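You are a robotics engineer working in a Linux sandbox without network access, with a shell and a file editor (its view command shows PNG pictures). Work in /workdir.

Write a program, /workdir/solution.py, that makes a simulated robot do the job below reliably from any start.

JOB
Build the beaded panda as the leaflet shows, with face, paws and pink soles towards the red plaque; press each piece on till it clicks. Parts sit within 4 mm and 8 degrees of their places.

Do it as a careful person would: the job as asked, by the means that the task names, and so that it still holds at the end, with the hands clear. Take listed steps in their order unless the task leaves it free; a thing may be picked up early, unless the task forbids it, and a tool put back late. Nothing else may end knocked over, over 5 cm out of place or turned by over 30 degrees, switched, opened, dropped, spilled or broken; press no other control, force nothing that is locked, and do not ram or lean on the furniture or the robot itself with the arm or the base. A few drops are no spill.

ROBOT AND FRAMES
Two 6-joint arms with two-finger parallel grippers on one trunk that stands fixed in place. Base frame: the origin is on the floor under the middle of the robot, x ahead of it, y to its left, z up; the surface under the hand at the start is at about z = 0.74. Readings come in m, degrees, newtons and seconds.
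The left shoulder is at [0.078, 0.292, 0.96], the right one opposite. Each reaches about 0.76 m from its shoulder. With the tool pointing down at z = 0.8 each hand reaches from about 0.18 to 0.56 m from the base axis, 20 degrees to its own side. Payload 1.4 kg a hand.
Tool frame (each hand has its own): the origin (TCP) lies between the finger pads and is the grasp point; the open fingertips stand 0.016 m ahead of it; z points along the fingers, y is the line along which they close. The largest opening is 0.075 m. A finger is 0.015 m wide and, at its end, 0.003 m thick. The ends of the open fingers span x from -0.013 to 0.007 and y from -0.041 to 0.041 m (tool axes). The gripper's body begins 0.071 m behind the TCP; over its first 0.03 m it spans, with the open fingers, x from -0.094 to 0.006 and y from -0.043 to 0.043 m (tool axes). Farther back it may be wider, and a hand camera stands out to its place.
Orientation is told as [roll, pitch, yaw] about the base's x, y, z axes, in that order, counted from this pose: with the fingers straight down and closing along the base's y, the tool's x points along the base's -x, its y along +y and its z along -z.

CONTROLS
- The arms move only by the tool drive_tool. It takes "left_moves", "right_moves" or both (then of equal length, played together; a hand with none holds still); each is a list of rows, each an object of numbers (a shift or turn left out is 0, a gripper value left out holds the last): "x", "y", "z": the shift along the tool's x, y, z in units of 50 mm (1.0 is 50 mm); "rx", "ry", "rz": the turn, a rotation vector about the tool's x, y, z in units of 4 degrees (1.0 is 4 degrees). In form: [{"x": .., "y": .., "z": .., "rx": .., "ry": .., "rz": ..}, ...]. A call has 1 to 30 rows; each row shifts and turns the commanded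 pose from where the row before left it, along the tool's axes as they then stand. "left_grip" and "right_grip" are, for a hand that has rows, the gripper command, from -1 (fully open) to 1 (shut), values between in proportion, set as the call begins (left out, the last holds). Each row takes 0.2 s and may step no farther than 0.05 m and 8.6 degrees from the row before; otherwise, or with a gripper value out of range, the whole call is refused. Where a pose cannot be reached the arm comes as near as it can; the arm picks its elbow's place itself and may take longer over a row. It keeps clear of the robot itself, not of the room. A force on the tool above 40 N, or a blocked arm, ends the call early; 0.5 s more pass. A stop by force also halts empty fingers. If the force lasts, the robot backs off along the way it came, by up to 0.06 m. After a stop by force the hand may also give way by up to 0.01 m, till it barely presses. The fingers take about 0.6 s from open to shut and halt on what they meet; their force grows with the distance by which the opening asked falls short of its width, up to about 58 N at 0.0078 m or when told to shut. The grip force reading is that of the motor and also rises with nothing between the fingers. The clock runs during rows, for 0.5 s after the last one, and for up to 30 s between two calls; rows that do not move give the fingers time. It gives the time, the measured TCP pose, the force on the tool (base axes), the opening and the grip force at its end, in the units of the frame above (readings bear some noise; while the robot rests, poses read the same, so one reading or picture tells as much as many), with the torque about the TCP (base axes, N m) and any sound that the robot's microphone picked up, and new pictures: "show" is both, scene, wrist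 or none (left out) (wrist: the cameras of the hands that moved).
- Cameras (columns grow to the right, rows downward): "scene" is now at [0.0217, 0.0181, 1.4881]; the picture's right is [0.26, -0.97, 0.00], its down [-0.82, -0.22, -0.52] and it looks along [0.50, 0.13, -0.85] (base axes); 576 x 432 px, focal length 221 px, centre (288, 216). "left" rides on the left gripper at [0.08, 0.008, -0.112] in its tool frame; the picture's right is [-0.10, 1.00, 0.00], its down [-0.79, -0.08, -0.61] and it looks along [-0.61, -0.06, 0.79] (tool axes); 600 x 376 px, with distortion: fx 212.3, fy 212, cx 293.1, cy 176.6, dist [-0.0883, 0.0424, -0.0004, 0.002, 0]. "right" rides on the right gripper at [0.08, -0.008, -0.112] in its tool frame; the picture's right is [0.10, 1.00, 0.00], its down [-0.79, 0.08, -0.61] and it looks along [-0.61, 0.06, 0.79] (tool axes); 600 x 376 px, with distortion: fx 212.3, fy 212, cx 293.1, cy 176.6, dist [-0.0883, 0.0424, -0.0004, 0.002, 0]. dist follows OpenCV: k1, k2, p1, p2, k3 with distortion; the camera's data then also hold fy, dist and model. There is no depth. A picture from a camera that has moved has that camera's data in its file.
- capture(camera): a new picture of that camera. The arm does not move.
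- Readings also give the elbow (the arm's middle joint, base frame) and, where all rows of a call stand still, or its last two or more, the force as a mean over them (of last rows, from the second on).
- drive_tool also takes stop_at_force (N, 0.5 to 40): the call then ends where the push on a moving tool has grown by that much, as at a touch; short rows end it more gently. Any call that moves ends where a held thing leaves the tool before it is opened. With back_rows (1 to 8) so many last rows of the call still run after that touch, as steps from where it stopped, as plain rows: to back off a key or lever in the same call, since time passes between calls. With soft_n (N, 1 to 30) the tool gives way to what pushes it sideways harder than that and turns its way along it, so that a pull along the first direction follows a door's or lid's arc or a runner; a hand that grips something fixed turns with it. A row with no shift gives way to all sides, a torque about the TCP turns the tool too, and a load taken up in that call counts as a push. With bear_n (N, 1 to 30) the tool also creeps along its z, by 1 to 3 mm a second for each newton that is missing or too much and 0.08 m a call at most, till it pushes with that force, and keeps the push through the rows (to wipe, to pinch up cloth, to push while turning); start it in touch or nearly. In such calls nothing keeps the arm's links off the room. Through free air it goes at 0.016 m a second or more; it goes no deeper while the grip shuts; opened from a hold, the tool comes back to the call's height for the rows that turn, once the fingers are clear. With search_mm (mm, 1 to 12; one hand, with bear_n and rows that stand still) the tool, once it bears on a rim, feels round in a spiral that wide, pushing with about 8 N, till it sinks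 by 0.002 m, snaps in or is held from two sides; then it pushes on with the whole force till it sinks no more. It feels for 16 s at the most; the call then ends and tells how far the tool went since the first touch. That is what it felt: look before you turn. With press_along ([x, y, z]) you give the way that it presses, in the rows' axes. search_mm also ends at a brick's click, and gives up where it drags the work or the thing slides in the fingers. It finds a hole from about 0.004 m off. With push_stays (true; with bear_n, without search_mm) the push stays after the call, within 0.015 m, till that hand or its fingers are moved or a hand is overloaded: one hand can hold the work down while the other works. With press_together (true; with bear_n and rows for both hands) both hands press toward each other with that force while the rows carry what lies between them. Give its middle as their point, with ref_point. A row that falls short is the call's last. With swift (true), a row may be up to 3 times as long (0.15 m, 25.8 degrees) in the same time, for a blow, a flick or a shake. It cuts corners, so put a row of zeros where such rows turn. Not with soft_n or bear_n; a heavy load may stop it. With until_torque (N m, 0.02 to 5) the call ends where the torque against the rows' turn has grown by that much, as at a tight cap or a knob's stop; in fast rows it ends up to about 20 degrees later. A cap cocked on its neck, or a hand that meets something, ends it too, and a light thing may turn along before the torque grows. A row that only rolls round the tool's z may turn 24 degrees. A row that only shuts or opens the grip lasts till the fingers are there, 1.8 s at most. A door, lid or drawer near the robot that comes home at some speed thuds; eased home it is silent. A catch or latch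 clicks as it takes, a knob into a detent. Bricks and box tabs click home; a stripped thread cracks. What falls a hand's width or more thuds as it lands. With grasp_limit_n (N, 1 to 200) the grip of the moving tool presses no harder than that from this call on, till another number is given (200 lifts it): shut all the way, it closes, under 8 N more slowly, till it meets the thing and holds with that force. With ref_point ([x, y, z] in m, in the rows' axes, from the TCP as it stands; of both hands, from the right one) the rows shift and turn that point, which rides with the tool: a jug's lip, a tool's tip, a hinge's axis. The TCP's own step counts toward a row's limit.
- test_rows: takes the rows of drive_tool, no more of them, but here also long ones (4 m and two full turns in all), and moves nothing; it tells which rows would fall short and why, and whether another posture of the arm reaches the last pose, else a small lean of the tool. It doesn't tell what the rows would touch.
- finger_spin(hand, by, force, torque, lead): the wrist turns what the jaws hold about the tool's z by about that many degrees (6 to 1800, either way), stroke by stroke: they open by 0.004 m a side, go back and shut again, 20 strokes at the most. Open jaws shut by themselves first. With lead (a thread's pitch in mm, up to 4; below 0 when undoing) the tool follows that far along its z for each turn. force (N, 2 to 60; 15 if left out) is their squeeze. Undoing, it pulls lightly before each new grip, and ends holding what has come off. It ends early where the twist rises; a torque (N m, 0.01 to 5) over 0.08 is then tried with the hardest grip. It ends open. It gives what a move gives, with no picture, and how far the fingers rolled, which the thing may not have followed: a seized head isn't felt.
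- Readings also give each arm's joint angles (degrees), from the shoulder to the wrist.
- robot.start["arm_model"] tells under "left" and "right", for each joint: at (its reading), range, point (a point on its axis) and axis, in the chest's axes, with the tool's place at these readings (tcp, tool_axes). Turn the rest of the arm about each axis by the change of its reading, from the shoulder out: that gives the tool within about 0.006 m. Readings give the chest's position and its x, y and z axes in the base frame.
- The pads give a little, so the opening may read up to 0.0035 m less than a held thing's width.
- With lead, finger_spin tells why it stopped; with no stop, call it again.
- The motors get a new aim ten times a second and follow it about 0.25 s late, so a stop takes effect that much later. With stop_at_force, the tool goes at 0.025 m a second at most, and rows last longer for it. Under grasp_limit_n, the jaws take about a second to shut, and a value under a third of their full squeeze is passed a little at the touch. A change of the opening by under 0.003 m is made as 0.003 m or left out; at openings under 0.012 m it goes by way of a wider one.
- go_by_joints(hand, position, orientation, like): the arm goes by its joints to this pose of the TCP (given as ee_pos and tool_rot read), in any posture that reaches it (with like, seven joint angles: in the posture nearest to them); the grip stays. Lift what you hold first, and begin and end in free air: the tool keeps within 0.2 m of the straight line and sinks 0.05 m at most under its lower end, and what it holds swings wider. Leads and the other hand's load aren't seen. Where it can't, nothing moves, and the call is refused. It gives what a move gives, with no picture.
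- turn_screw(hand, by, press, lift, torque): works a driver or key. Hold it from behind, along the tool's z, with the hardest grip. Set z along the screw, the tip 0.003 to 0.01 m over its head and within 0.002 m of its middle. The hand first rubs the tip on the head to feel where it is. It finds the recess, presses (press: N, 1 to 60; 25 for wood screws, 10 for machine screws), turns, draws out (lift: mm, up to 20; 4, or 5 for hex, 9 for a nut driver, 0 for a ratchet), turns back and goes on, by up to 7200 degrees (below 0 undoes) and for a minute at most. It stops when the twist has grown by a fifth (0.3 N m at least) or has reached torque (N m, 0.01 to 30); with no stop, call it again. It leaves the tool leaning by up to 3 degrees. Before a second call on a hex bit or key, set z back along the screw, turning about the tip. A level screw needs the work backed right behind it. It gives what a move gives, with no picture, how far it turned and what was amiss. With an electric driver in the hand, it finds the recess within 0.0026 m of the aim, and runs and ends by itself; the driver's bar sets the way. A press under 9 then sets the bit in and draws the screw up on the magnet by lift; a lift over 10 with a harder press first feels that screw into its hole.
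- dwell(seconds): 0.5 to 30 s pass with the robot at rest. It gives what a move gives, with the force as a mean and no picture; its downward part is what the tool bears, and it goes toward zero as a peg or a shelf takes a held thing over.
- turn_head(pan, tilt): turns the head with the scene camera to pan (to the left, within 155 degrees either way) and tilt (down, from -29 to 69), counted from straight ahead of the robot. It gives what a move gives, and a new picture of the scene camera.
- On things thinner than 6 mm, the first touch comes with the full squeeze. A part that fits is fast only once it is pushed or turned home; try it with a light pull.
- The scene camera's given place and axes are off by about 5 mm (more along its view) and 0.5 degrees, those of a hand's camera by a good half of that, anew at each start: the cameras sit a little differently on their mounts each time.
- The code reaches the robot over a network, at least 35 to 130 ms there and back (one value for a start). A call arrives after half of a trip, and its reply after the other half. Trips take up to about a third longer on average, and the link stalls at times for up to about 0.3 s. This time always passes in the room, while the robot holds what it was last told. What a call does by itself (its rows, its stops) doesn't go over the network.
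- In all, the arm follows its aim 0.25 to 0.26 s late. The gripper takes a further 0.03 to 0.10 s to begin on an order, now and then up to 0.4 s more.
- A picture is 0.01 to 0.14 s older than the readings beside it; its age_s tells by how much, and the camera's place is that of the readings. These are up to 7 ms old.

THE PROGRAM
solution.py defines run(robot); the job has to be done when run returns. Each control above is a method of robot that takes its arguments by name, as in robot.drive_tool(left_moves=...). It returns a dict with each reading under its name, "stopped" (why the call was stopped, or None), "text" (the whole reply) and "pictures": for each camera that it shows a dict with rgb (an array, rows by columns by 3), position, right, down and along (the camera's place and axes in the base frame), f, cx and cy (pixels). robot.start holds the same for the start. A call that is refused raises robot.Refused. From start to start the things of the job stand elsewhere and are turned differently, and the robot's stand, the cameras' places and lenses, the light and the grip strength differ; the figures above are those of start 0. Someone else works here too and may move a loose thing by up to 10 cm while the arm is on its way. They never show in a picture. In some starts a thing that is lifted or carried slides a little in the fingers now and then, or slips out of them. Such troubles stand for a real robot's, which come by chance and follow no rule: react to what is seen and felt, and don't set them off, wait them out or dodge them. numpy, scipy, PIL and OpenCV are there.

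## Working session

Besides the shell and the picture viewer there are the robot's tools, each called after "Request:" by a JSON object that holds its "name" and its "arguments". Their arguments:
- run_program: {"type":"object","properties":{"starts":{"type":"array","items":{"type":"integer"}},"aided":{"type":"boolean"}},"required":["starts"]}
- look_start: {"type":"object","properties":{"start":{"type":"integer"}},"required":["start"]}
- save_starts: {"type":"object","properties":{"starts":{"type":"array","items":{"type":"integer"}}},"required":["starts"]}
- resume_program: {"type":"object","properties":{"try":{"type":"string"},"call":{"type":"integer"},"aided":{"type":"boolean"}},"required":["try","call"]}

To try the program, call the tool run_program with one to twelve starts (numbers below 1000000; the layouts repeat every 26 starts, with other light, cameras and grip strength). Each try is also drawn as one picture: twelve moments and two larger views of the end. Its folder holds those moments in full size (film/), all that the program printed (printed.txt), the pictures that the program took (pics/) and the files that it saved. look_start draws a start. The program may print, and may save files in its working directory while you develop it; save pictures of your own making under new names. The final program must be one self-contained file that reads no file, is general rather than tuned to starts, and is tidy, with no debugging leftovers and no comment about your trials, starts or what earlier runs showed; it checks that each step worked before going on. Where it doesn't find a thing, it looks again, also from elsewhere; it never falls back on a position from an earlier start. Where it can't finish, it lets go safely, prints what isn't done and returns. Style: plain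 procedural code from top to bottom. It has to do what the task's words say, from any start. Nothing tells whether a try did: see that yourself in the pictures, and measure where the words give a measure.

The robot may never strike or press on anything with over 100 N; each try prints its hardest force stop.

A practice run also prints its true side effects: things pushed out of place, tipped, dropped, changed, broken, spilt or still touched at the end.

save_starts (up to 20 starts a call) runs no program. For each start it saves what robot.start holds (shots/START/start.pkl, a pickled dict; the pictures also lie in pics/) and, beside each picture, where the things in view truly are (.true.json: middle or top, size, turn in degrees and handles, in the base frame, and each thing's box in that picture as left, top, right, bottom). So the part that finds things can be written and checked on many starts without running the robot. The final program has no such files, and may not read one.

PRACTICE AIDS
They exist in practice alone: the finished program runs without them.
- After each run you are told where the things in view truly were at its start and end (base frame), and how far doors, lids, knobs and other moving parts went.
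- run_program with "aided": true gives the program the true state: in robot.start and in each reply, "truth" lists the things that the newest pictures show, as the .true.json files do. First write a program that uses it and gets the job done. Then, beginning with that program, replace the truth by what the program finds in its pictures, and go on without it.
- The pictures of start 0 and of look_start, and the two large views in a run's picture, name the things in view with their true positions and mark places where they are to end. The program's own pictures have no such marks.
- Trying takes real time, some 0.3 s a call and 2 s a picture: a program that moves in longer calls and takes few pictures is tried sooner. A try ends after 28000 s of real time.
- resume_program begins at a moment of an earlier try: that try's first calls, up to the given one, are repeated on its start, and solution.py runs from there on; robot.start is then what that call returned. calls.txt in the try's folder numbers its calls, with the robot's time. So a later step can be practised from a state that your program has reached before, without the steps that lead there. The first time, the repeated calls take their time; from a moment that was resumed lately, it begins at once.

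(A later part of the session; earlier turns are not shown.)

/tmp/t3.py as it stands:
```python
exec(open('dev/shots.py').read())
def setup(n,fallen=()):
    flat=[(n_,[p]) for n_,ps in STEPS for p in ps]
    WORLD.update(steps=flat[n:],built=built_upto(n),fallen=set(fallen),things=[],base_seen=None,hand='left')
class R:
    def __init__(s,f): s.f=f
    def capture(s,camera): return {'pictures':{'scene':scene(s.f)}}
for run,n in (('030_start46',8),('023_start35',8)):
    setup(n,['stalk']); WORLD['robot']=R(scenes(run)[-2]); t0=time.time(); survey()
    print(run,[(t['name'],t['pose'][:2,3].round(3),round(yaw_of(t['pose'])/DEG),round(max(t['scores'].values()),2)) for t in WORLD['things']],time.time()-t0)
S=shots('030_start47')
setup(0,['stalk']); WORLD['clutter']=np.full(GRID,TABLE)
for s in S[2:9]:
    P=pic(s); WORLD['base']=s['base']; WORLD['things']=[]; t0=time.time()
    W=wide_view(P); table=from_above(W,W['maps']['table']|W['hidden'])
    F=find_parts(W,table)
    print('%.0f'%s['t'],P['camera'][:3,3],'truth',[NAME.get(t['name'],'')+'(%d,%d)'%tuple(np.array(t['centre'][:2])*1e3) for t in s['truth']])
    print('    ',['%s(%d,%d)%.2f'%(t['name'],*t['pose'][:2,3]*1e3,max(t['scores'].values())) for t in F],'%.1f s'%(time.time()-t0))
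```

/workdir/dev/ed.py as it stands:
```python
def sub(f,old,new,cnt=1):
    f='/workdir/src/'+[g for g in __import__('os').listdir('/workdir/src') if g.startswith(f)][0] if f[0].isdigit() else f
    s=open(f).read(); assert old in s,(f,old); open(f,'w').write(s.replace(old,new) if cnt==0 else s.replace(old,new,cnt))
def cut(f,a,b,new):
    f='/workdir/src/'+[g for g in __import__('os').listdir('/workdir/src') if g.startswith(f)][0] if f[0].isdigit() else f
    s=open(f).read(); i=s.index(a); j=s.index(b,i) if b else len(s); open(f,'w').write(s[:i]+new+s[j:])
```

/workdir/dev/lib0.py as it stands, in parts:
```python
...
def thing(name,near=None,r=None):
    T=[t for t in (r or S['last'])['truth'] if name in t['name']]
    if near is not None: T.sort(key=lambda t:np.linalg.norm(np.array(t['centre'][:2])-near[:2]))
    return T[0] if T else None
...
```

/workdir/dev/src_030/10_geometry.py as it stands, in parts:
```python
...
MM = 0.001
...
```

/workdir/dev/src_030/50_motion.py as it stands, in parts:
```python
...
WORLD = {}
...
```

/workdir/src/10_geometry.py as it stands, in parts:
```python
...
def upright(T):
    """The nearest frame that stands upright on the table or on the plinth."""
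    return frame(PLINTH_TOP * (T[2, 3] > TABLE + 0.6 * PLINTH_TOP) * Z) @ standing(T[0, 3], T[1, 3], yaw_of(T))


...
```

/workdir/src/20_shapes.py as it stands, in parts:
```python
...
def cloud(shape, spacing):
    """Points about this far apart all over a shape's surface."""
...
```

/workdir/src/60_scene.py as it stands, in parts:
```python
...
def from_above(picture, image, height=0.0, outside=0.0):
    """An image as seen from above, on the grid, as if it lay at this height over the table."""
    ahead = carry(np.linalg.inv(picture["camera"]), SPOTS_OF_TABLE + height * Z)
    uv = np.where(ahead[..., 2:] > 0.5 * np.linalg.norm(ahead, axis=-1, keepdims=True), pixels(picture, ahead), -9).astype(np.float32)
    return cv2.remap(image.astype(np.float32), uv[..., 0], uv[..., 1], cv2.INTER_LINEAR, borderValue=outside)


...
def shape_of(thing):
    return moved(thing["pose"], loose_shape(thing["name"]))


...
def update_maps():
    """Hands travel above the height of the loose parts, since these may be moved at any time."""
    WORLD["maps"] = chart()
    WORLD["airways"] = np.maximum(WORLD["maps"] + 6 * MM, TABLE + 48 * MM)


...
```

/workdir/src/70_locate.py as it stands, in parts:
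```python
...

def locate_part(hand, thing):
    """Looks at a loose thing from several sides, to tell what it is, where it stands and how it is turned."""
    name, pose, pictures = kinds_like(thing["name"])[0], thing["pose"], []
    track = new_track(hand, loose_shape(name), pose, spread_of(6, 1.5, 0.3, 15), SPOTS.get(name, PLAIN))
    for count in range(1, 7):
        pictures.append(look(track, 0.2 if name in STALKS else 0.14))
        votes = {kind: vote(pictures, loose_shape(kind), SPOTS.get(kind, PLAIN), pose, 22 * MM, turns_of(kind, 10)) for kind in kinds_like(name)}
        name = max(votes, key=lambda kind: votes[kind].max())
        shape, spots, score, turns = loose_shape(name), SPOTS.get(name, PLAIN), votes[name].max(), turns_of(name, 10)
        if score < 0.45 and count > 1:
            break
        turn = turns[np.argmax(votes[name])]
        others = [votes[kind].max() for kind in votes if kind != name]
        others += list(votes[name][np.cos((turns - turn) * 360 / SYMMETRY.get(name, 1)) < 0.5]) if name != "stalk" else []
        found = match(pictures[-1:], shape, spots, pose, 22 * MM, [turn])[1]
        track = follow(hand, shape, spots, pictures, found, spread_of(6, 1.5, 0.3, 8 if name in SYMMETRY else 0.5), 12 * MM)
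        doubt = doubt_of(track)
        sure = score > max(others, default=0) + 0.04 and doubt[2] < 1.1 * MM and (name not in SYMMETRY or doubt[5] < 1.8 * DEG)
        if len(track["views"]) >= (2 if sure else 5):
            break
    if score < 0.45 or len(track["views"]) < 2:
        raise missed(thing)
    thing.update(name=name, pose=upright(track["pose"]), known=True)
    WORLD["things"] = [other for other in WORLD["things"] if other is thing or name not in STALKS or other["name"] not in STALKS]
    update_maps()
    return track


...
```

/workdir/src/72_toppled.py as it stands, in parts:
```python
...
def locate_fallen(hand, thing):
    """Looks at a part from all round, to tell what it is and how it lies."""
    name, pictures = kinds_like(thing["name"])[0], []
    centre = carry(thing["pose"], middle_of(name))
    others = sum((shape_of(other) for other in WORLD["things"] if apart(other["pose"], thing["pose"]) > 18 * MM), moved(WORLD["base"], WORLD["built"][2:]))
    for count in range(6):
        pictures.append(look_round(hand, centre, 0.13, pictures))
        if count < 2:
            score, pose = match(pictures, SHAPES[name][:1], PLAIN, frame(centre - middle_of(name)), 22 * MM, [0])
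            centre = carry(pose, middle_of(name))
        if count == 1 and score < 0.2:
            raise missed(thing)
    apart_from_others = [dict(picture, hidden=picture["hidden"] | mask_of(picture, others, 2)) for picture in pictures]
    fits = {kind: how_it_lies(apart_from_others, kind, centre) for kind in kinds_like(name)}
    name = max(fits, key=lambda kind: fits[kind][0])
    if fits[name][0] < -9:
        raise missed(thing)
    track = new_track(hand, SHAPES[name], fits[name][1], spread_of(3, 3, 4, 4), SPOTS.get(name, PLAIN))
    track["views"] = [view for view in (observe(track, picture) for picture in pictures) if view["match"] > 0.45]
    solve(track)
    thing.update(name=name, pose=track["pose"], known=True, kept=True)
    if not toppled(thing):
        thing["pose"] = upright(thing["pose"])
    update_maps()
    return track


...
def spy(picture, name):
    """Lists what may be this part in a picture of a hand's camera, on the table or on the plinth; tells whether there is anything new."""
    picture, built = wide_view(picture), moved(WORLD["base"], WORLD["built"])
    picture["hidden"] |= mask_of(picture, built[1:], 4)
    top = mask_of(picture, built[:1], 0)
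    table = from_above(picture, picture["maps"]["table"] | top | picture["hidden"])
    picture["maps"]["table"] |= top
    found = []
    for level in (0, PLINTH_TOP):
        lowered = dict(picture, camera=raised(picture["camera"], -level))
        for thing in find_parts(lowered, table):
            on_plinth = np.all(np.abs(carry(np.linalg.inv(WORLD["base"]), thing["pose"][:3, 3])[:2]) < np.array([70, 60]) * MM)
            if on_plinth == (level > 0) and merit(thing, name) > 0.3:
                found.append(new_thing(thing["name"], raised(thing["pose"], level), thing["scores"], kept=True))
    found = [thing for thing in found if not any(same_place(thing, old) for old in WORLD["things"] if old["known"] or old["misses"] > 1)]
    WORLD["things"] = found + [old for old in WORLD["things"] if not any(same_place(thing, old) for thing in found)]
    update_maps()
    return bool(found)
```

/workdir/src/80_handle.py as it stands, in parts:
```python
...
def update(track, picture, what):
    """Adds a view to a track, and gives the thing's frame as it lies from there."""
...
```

```bash
cd /workdir && python - <<'EOF'
exec(open('dev/ed.py').read())
sub('72','''    table = from_above(picture, picture["maps"]["table"] | top | picture["hidden"])
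    picture["maps"]["table"] |= top
    found = []''','''    picture["maps"]["table"][top] = 1
    table, found = from_above(picture, np.maximum(picture["maps"]["table"], picture["hidden"])), []''')
sub('70','''    WORLD["things"] = [other for other in WORLD["things"] if other is thing or name not in STALKS or other["name"] not in STALKS]
    update_maps()
    return track
''','''    confirm(thing)
    return track
''')
sub('70','''thing.update(name=name, pose=upright(track["pose"]), known=True)''','''thing.update(name=name, pose=upright(track["pose"]))''')
sub('70','def locate_part(','''def confirm(thing):
    """Marks a thing as known, and strikes out what else seemed to be in its place."""
    thing["known"] = True
    points = cloud(shape_of(dict(thing, pose=thing["seen"])), 4 * MM)[:, :2]
    WORLD["things"] = [other for other in WORLD["things"] if other["known"] or np.linalg.norm(points - other["seen"][:2, 3], axis=1).min() > 8 * MM]
    update_maps()


def locate_part(''')
sub('72','pose=track["pose"], known=True, kept=True)','pose=track["pose"], kept=True)')
sub('72','''        thing["pose"] = upright(thing["pose"])
    update_maps()
''','''        thing["pose"] = upright(thing["pose"])
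    confirm(thing)
''')
sub('/tmp/t3.py',"W['maps']['table']|W['hidden']","np.maximum(W['maps']['table'],W['hidden'])")
sub('/tmp/t3.py',"for run,n in (('030_start46',8),('023_start35',8)):","for run,n in ():")
EOF
OMP_NUM_THREADS=1 python /tmp/t3.py; tail -40 runs/023_start35/out.txt | grep -v survey | cut -c1-200 | head -20
```

```text
21 [0.35 0.09 0.97] truth ['plinth(500,91)', 'body(576,297)', 'yoke(437,-238)', 'head(347,49)', 'ear(626,106)', 'foot(408,227)', 'ear(390,-143)', 'foot(600,196)', 'tail(494,-160)', 'stalk(626,-113)', 'sprig(457,-92)', '(715,298)', '(626,-113)', '(809,-26)', '(821,305)']
     ['body(589,288)0.70', 'foot(413,228)0.78', 'ear(622,91)0.84', 'lying stalk(237,488)0.44'] 4.3 s
26 [ 0.27 -0.07  0.92] truth ['plinth(500,91)', 'body(576,297)', 'yoke(437,-238)', 'head(347,49)', 'ear(626,106)', 'foot(408,227)', 'ear(390,-143)', 'foot(600,196)', 'tail(494,-160)', 'stalk(626,-113)', 'sprig(457,-92)', '(626,-113)', '(809,-26)']
     ['head(343,47)0.76', 'body(598,289)0.77', 'foot(419,228)0.76', 'foot(603,176)0.77', 'ear(620,83)0.60', 'yoke(413,237)0.28', 'head(717,277)0.27', 'lying stalk(229,390)0.37'] 4.9 s
34 [0.53 0.23 0.98] truth ['plinth(500,91)', 'body(576,297)', 'yoke(437,-238)', 'head(347,49)', 'ear(626,106)', 'foot(408,227)', 'ear(390,-143)', 'foot(600,196)', 'tail(494,-160)', 'stalk(626,-113)', 'sprig(457,-92)', '(626,-113)', '(715,298)', '(809,-26)', '(821,305)']
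     ['ear(634,94)0.84', 'sprig(458,-82)0.80', 'head(357,61)0.53', 'yoke(418,-224)0.62', 'stalk(615,-126)0.48', 'tail(482,-155)0.57', 'standing stalk(625,-173)0.76', 'lying stalk(639,-226)0.67'] 3.6 s
39 [0.55 0.14 0.97] truth ['plinth(500,91)', 'body(576,297)', 'yoke(437,-238)', 'head(347,49)', 'ear(626,106)', 'foot(408,227)', 'ear(390,-143)', 'foot(600,196)', 'tail(494,-160)', 'stalk(626,-113)', 'sprig(457,-92)', '(626,-113)', '(809,-26)', '(715,298)', '(821,305)']
     ['stalk(613,-137)0.67', 'foot(426,222)0.74', 'sprig(453,-95)0.61', 'standing stalk(619,-170)0.82', 'lying stalk(631,-222)0.63'] 4.4 s
43 [0.49 0.29 0.89] truth ['plinth(500,91)', 'body(576,297)', 'yoke(437,-238)', 'head(347,49)', 'ear(626,106)', 'foot(408,227)', 'ear(390,-143)', 'foot(600,196)', 'tail(494,-160)', 'stalk(626,-113)', 'sprig(457,-92)', '(715,298)', '(626,-113)', '(809,-26)', '(821,305)']
     ['foot(639,81)0.72', 'sprig(458,-95)0.79', 'yoke(420,-239)0.74', 'ear(385,-128)0.62', 'yoke(363,67)0.41', 'tail(484,-177)0.58', 'yoke(627,-144)0.40', 'stalk(631,-176)0.30', 'standing stalk(742,-539)0.27', 'lying stalk(458,-128)0.38'] 3.0 s
49 [0.4  0.03 0.96] truth ['plinth(500,91)', 'body(576,297)', 'yoke(437,-238)', 'head(347,49)', 'ear(626,106)', 'foot(408,227)', 'ear(390,-143)', 'foot(600,196)', 'tail(494,-160)', 'stalk(626,-113)', 'sprig(457,-92)', '(626,-113)', '(809,-26)', '(715,298)', '(821,305)']
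     ['body(601,303)0.66', 'foot(613,193)0.84', 'ear(632,99)0.74', 'stalk(610,-119)0.44', 'head(740,311)0.29', 'standing stalk(630,-134)0.74', 'lying stalk(686,-171)0.64'] 3.0 s
72 [0.48 0.03 0.96] truth ['plinth(500,91)', 'body(576,297)', 'yoke(437,-238)', 'head(347,49)', 'ear(626,106)', 'foot(408,227)', 'ear(390,-143)', 'foot(600,196)', 'tail(494,-160)', 'stalk(626,-113)', 'sprig(457,-92)', '(626,-113)', '(715,298)', '(809,-26)', '(821,305)']
     ['ear(634,105)0.82', 'foot(608,195)0.79', 'head(351,52)0.34', 'foot(417,231)0.44', 'lying stalk(127,492)0.40'] 4.2 s
1235.4    send right 1 ['stops so far: 1'] F [-0.2, -0.6, -0.5] w 0.075
1242.1    send right 28 ['stops so far: 1'] F [-1.6, -1.8, 0.1] w 0.075
1242.8    send right 1 ['stops so far: 1'] F [-1.0, -0.4, -0.8] w 0.075
1242.8 PRINT the stalk is not where it seemed to be
1249.8    send right 30 ['stops so far: 1'] F [0.6, 0.6, 0.7] w 0.075
1252.8    send right 12 ['stops so far: 1'] F [0.3, -0.7, 0.7] w 0.075
1252.8 plan stalk right 0.0 (50, -13, 22) grasp [-105.   20.] [ 50. -13.  22.] yaw 0.0
1263.1    send right 30 ['stops so far: 1'] F [-1.8, -1.1, -1.3] w 0.075
1265.3    send right 8 ['stops so far: 1'] F [-1.2, -2.1, 0.3] w 0.075
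1266.0    send right 1 ['stops so far: 1'] F [-0.6, -0.3, -0.4] w 0.075
1273.2    send right 28 ['stops so far: 1'] F [0.9, 0.3, -0.4] w 0.075
1273.9    send right 1 ['stops so far: 1'] F [1.1, 1.8, 1.1] w 0.075
1273.9 base right [450.8  -0.1 740.1] yaw -165.5 2 [(0.77, 2), (0.89, 5)] TRUE-est [12.2  4.1 -0.1] yaw -1.5 tilt 1
1279.1    send right 15 ['stops so far: 1'] F [-2.0, -3.1, -1.0] w 0.075
1279.9    send right 1 ['stops so far: 1'] F [-1.4, -0.4, 0.0] w 0.075
1280.7    send right 1 ['stops so far: 1'] F [-0.5, -0.4, -1.1] w 0.075
1283.5    send right 9 ['stops so far: 1'] F [1.6, 1.5, 0.4] w 0.075
1284.3    send right 1 ['stops so far: 1'] F [0.7, 1.2, 0.2] w 0.075
1284.3 PRINT the stalk is not where it seemed to be
1291.2    send right 30 ['stops so far: 1'] F [-1.6, 0.5, -0.5] w 0.075
```

```bash
cd /workdir; ls; wc -l src/*.py dev/*.py; cat dev/aid.py
```

```text
dev
pics
runs
shots
solution.py
src
start0
   109 src/10_geometry.py
   108 src/20_shapes.py
   296 src/30_vision.py
   118 src/40_estimate.py
   244 src/50_motion.py
   195 src/60_scene.py
   148 src/70_locate.py
   175 src/72_toppled.py
   204 src/75_plan.py
   239 src/80_handle.py
   160 src/90_main.py
    80 dev/aid.py
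    15 dev/cases.py
    29 dev/data.py
    19 dev/draw.py
    81 dev/e3.py
    29 dev/e4.py
    57 dev/e5.py
    18 dev/e6.py
     6 dev/ed.py
    94 dev/lib0.py
     6 dev/load.py
    14 dev/mont.py
    53 dev/pl0.py
    13 dev/presses.py
    31 dev/shots.py
    12 dev/slips.py
     6 dev/t_orient.py
    18 dev/vis0.py
    15 dev/world.py
  2592 total


import pickle,time,traceback
np.set_printoptions(precision=1,suppress=True,linewidth=190)
OUT=open('out.txt','w')
def log(*a):
    _print('%6.1f'%WORLD['reply']['clock'],*a,file=OUT); OUT.flush()
_print=print
def print(*a):
    _print(*a); log('PRINT',*a)
NAME={'panda body':'body','panda shoulder yoke':'yoke','panda head':'head','panda ear':'ear','panda foot':'foot','panda tail':'tail','bamboo stalk':'stalk','bamboo sprig':'sprig','panda plinth':'plinth'}
OFF={'yoke':(0,8.5),'head':(0,2.3),'sprig':(-6.5,0)}
def true_pose(t): return frame([*t['centre'][:2],t['foot_top_z'][0]],t['yaw']*DEG*Z)@frame(np.r_[OFF.get(NAME[t['name']],(0,0)),0]*MM)
def truth_near(name,T):
    c=[t for t in WORLD['reply'].get('truth',[]) if NAME.get(t['name'])==name]
    if not c: return ''
    t=min(c,key=lambda t:apart(true_pose(t),T)); P=true_pose(t); sym=SYMMETRY.get(name,1)
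    return 'TRUE-est %s yaw %.1f tilt %s'%((P[:3,3]-T[:3,3])*1e3,((yaw_of(P)-yaw_of(T))/DEG+sym/2)%sym-sym/2,t['tilt'])
def show(T): return '%s yaw %.1f'%(T[:3,3]*1e3,yaw_of(T)/DEG)
def wrapped(name,after=None,before=None):
    f=globals()[name]
    def g(*a,**k):
        if before: before(*a,**k)
        r=f(*a,**k)
        if after: after(r,*a,**k)
        return r
    globals()[name]=g
def _sent(r,hand,rows,**k):
    ex=[l for l in r['text'].split('\n') if not any(l.startswith(k) for k in ('left_','right_','chest','head','left joints','right joints','clock','pictures','stops so far'))]
    if ex: log('   send',hand,len(rows),ex,'F',r[hand+'_ft_force'],'w',r[hand+'_grip_width'])
wrapped('send',_sent)
def _pic(): return max([int(f[:3]) for f in __import__('os').listdir('pics')],default=0) if __import__('os').path.isdir('pics') else 0
wrapped('survey',lambda r:log('survey base',show(WORLD['base_seen']),' '.join('%s%s(%d,%d)%.2f'%(t['name'],'!'*t['known'],*t['pose'][:2,3]*1e3,max(t['scores'].values())) for t in WORLD['things'])))
wrapped('calibrate',lambda r,h:log('calibrated',h,ARMS[h]['errors'][:6]/DEG,ARMS[h]['errors'][6:12]*1e3,ARMS[h]['errors'][12:]/DEG))
wrapped('locate_part',lambda tr,h,t:log('located',h,t['name'],show(tr['pose']),'doubt',doubt_of(tr)/np.repeat([MM,DEG],3),[(round(float(v['match']),2),round(v['strain'])) for v in tr['views']],truth_near(t['name'],tr['pose'])))
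wrapped('locate_base',lambda r,h,*a:log('base',h,show(r[0]['pose']),len(r[1]),[(round(float(v['match']),2),round(v['strain'])) for v in r[0]['views']],truth_near('plinth',r[0]['pose'])))
wrapped('plan_move',lambda p,t,*a:log('plan',t['name'],p['hand'],'%.1f'%p['cost'],p['place'],'grasp',stance_of(p['grasp'])[3:]/DEG,show(p['target'])))
wrapped('update',lambda T,tr,pic,what:log('   update',what,show(T),'vs track',(T[:3,3]-tr['pose'][:3,3])*1e3,'match %.2f n %d strain %.0f'%(tr['views'][-1]['match'],tr['views'][-1]['points'],tr['views'][-1]['strain']),truth_near(what,T)))
def _load(v,h,pic,sz):
    H=ARMS[h]['held']; d=between(H['frame'],v['frame']); R=(mount(h)@H['frame'])[:3,:3]
    log('   load',H['name'],'w %.1f'%(pic['opening']*1e3),'shift(tool)',R@d[:3]*1e3,'turn(tool)',R@d[3:]/DEG,'match %.2f n %d'%(v['match'],v['points']),truth_near(H['name'],pic['camera']@v['frame']))
wrapped('fit_load',_load)
wrapped('sink',lambda r,h,T,z,*a:log('   sink to %.1f'%(z*1e3),r,'off',(tool_now(h)[:3,3]-T[:3,3])*1e3,'F',WORLD['reply'][h+'_ft_force']))
_press=press
def press(hand,point):
    T0=tool_now(hand); d=drive
    def dd(*a,**k):
        d(*a,**k); log('      press moved',(tool_now(hand)[:3,3]-T0[:3,3])*1e3,between(T0,tool_now(hand))[3:]/DEG,'part z %.1f'%(((tool_now(hand)@mount(hand)@ARMS[hand]['held']['frame'])[2,3]-point[2])*1e3 if ARMS[hand]['held'] else 0),'F',WORLD['reply'][hand+'_ft_force'],WORLD['clicked'])
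    globals()['drive']=dd
    try: return _press(hand,point)
    finally: globals()['drive']=d
wrapped('put_down',lambda r,h,p:log('put down',show(p)))
wrapped('press_on',lambda r,h,tr,p:log('PRESSED ON',show(p)))
wrapped('plan_shift',lambda p,*a:p and log('shift',p['hand'],stance_of(p['grasp'])[3:]/DEG,show(p['way'][-1])))
wrapped('same_beads',lambda r,*a:r or log('   beads differ'))
SHOTS=open('shots.pkl','wb')
def _shot(P,h):
    pickle.dump(dict({k:v for k,v in P.items() if k not in ('rgb','hidden','maps')},hand=h,t=WORLD['reply']['clock'],png=cv2.imencode('.png',P['rgb'][...,::-1])[1],truth=WORLD['reply'].get('truth'),
        arm=dict(ARMS[h],held=ARMS[h]['held'] and dict(ARMS[h]['held'],picture=None)),base=WORLD['base']),SHOTS); SHOTS.flush()
wrapped('snapshot',_shot)
_run=run
def run(robot):
    try:
        _run(robot); verdict(robot)
    except Exception:
        log(traceback.format_exc()); raise
def verdict(robot):
    tr=robot.capture(camera='scene').get('truth')
    if not tr: return
    B=[true_pose(t) for t in tr if t['name']=='panda plinth']
    if not B: return log('RESULT no plinth')
    out=[];ok=True
    for name,places in STEPS:
        for p in places:
            c=[(between(B[0]@frame(np.array(p)*MM),true_pose(t)),t) for t in tr if NAME.get(t['name'])==name]
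            if not c: out.append(name+' unseen'); continue
            d,t=min(c,key=lambda e:np.linalg.norm(e[0][:3])); sym=SYMMETRY.get(name,1) if name!='stalk' else 1; yaw=(d[5]/DEG+sym/2)%sym-sym/2
            good=np.linalg.norm(d[:3])<3.5*MM and abs(yaw)<8; ok&=good
            out.append('%s%s %.1f/%.0f'%('' if good else 'BAD ',name,np.linalg.norm(d[:3])*1e3,yaw))
    log('RESULT','ok' if ok else 'FAIL',' '.join(out))
```

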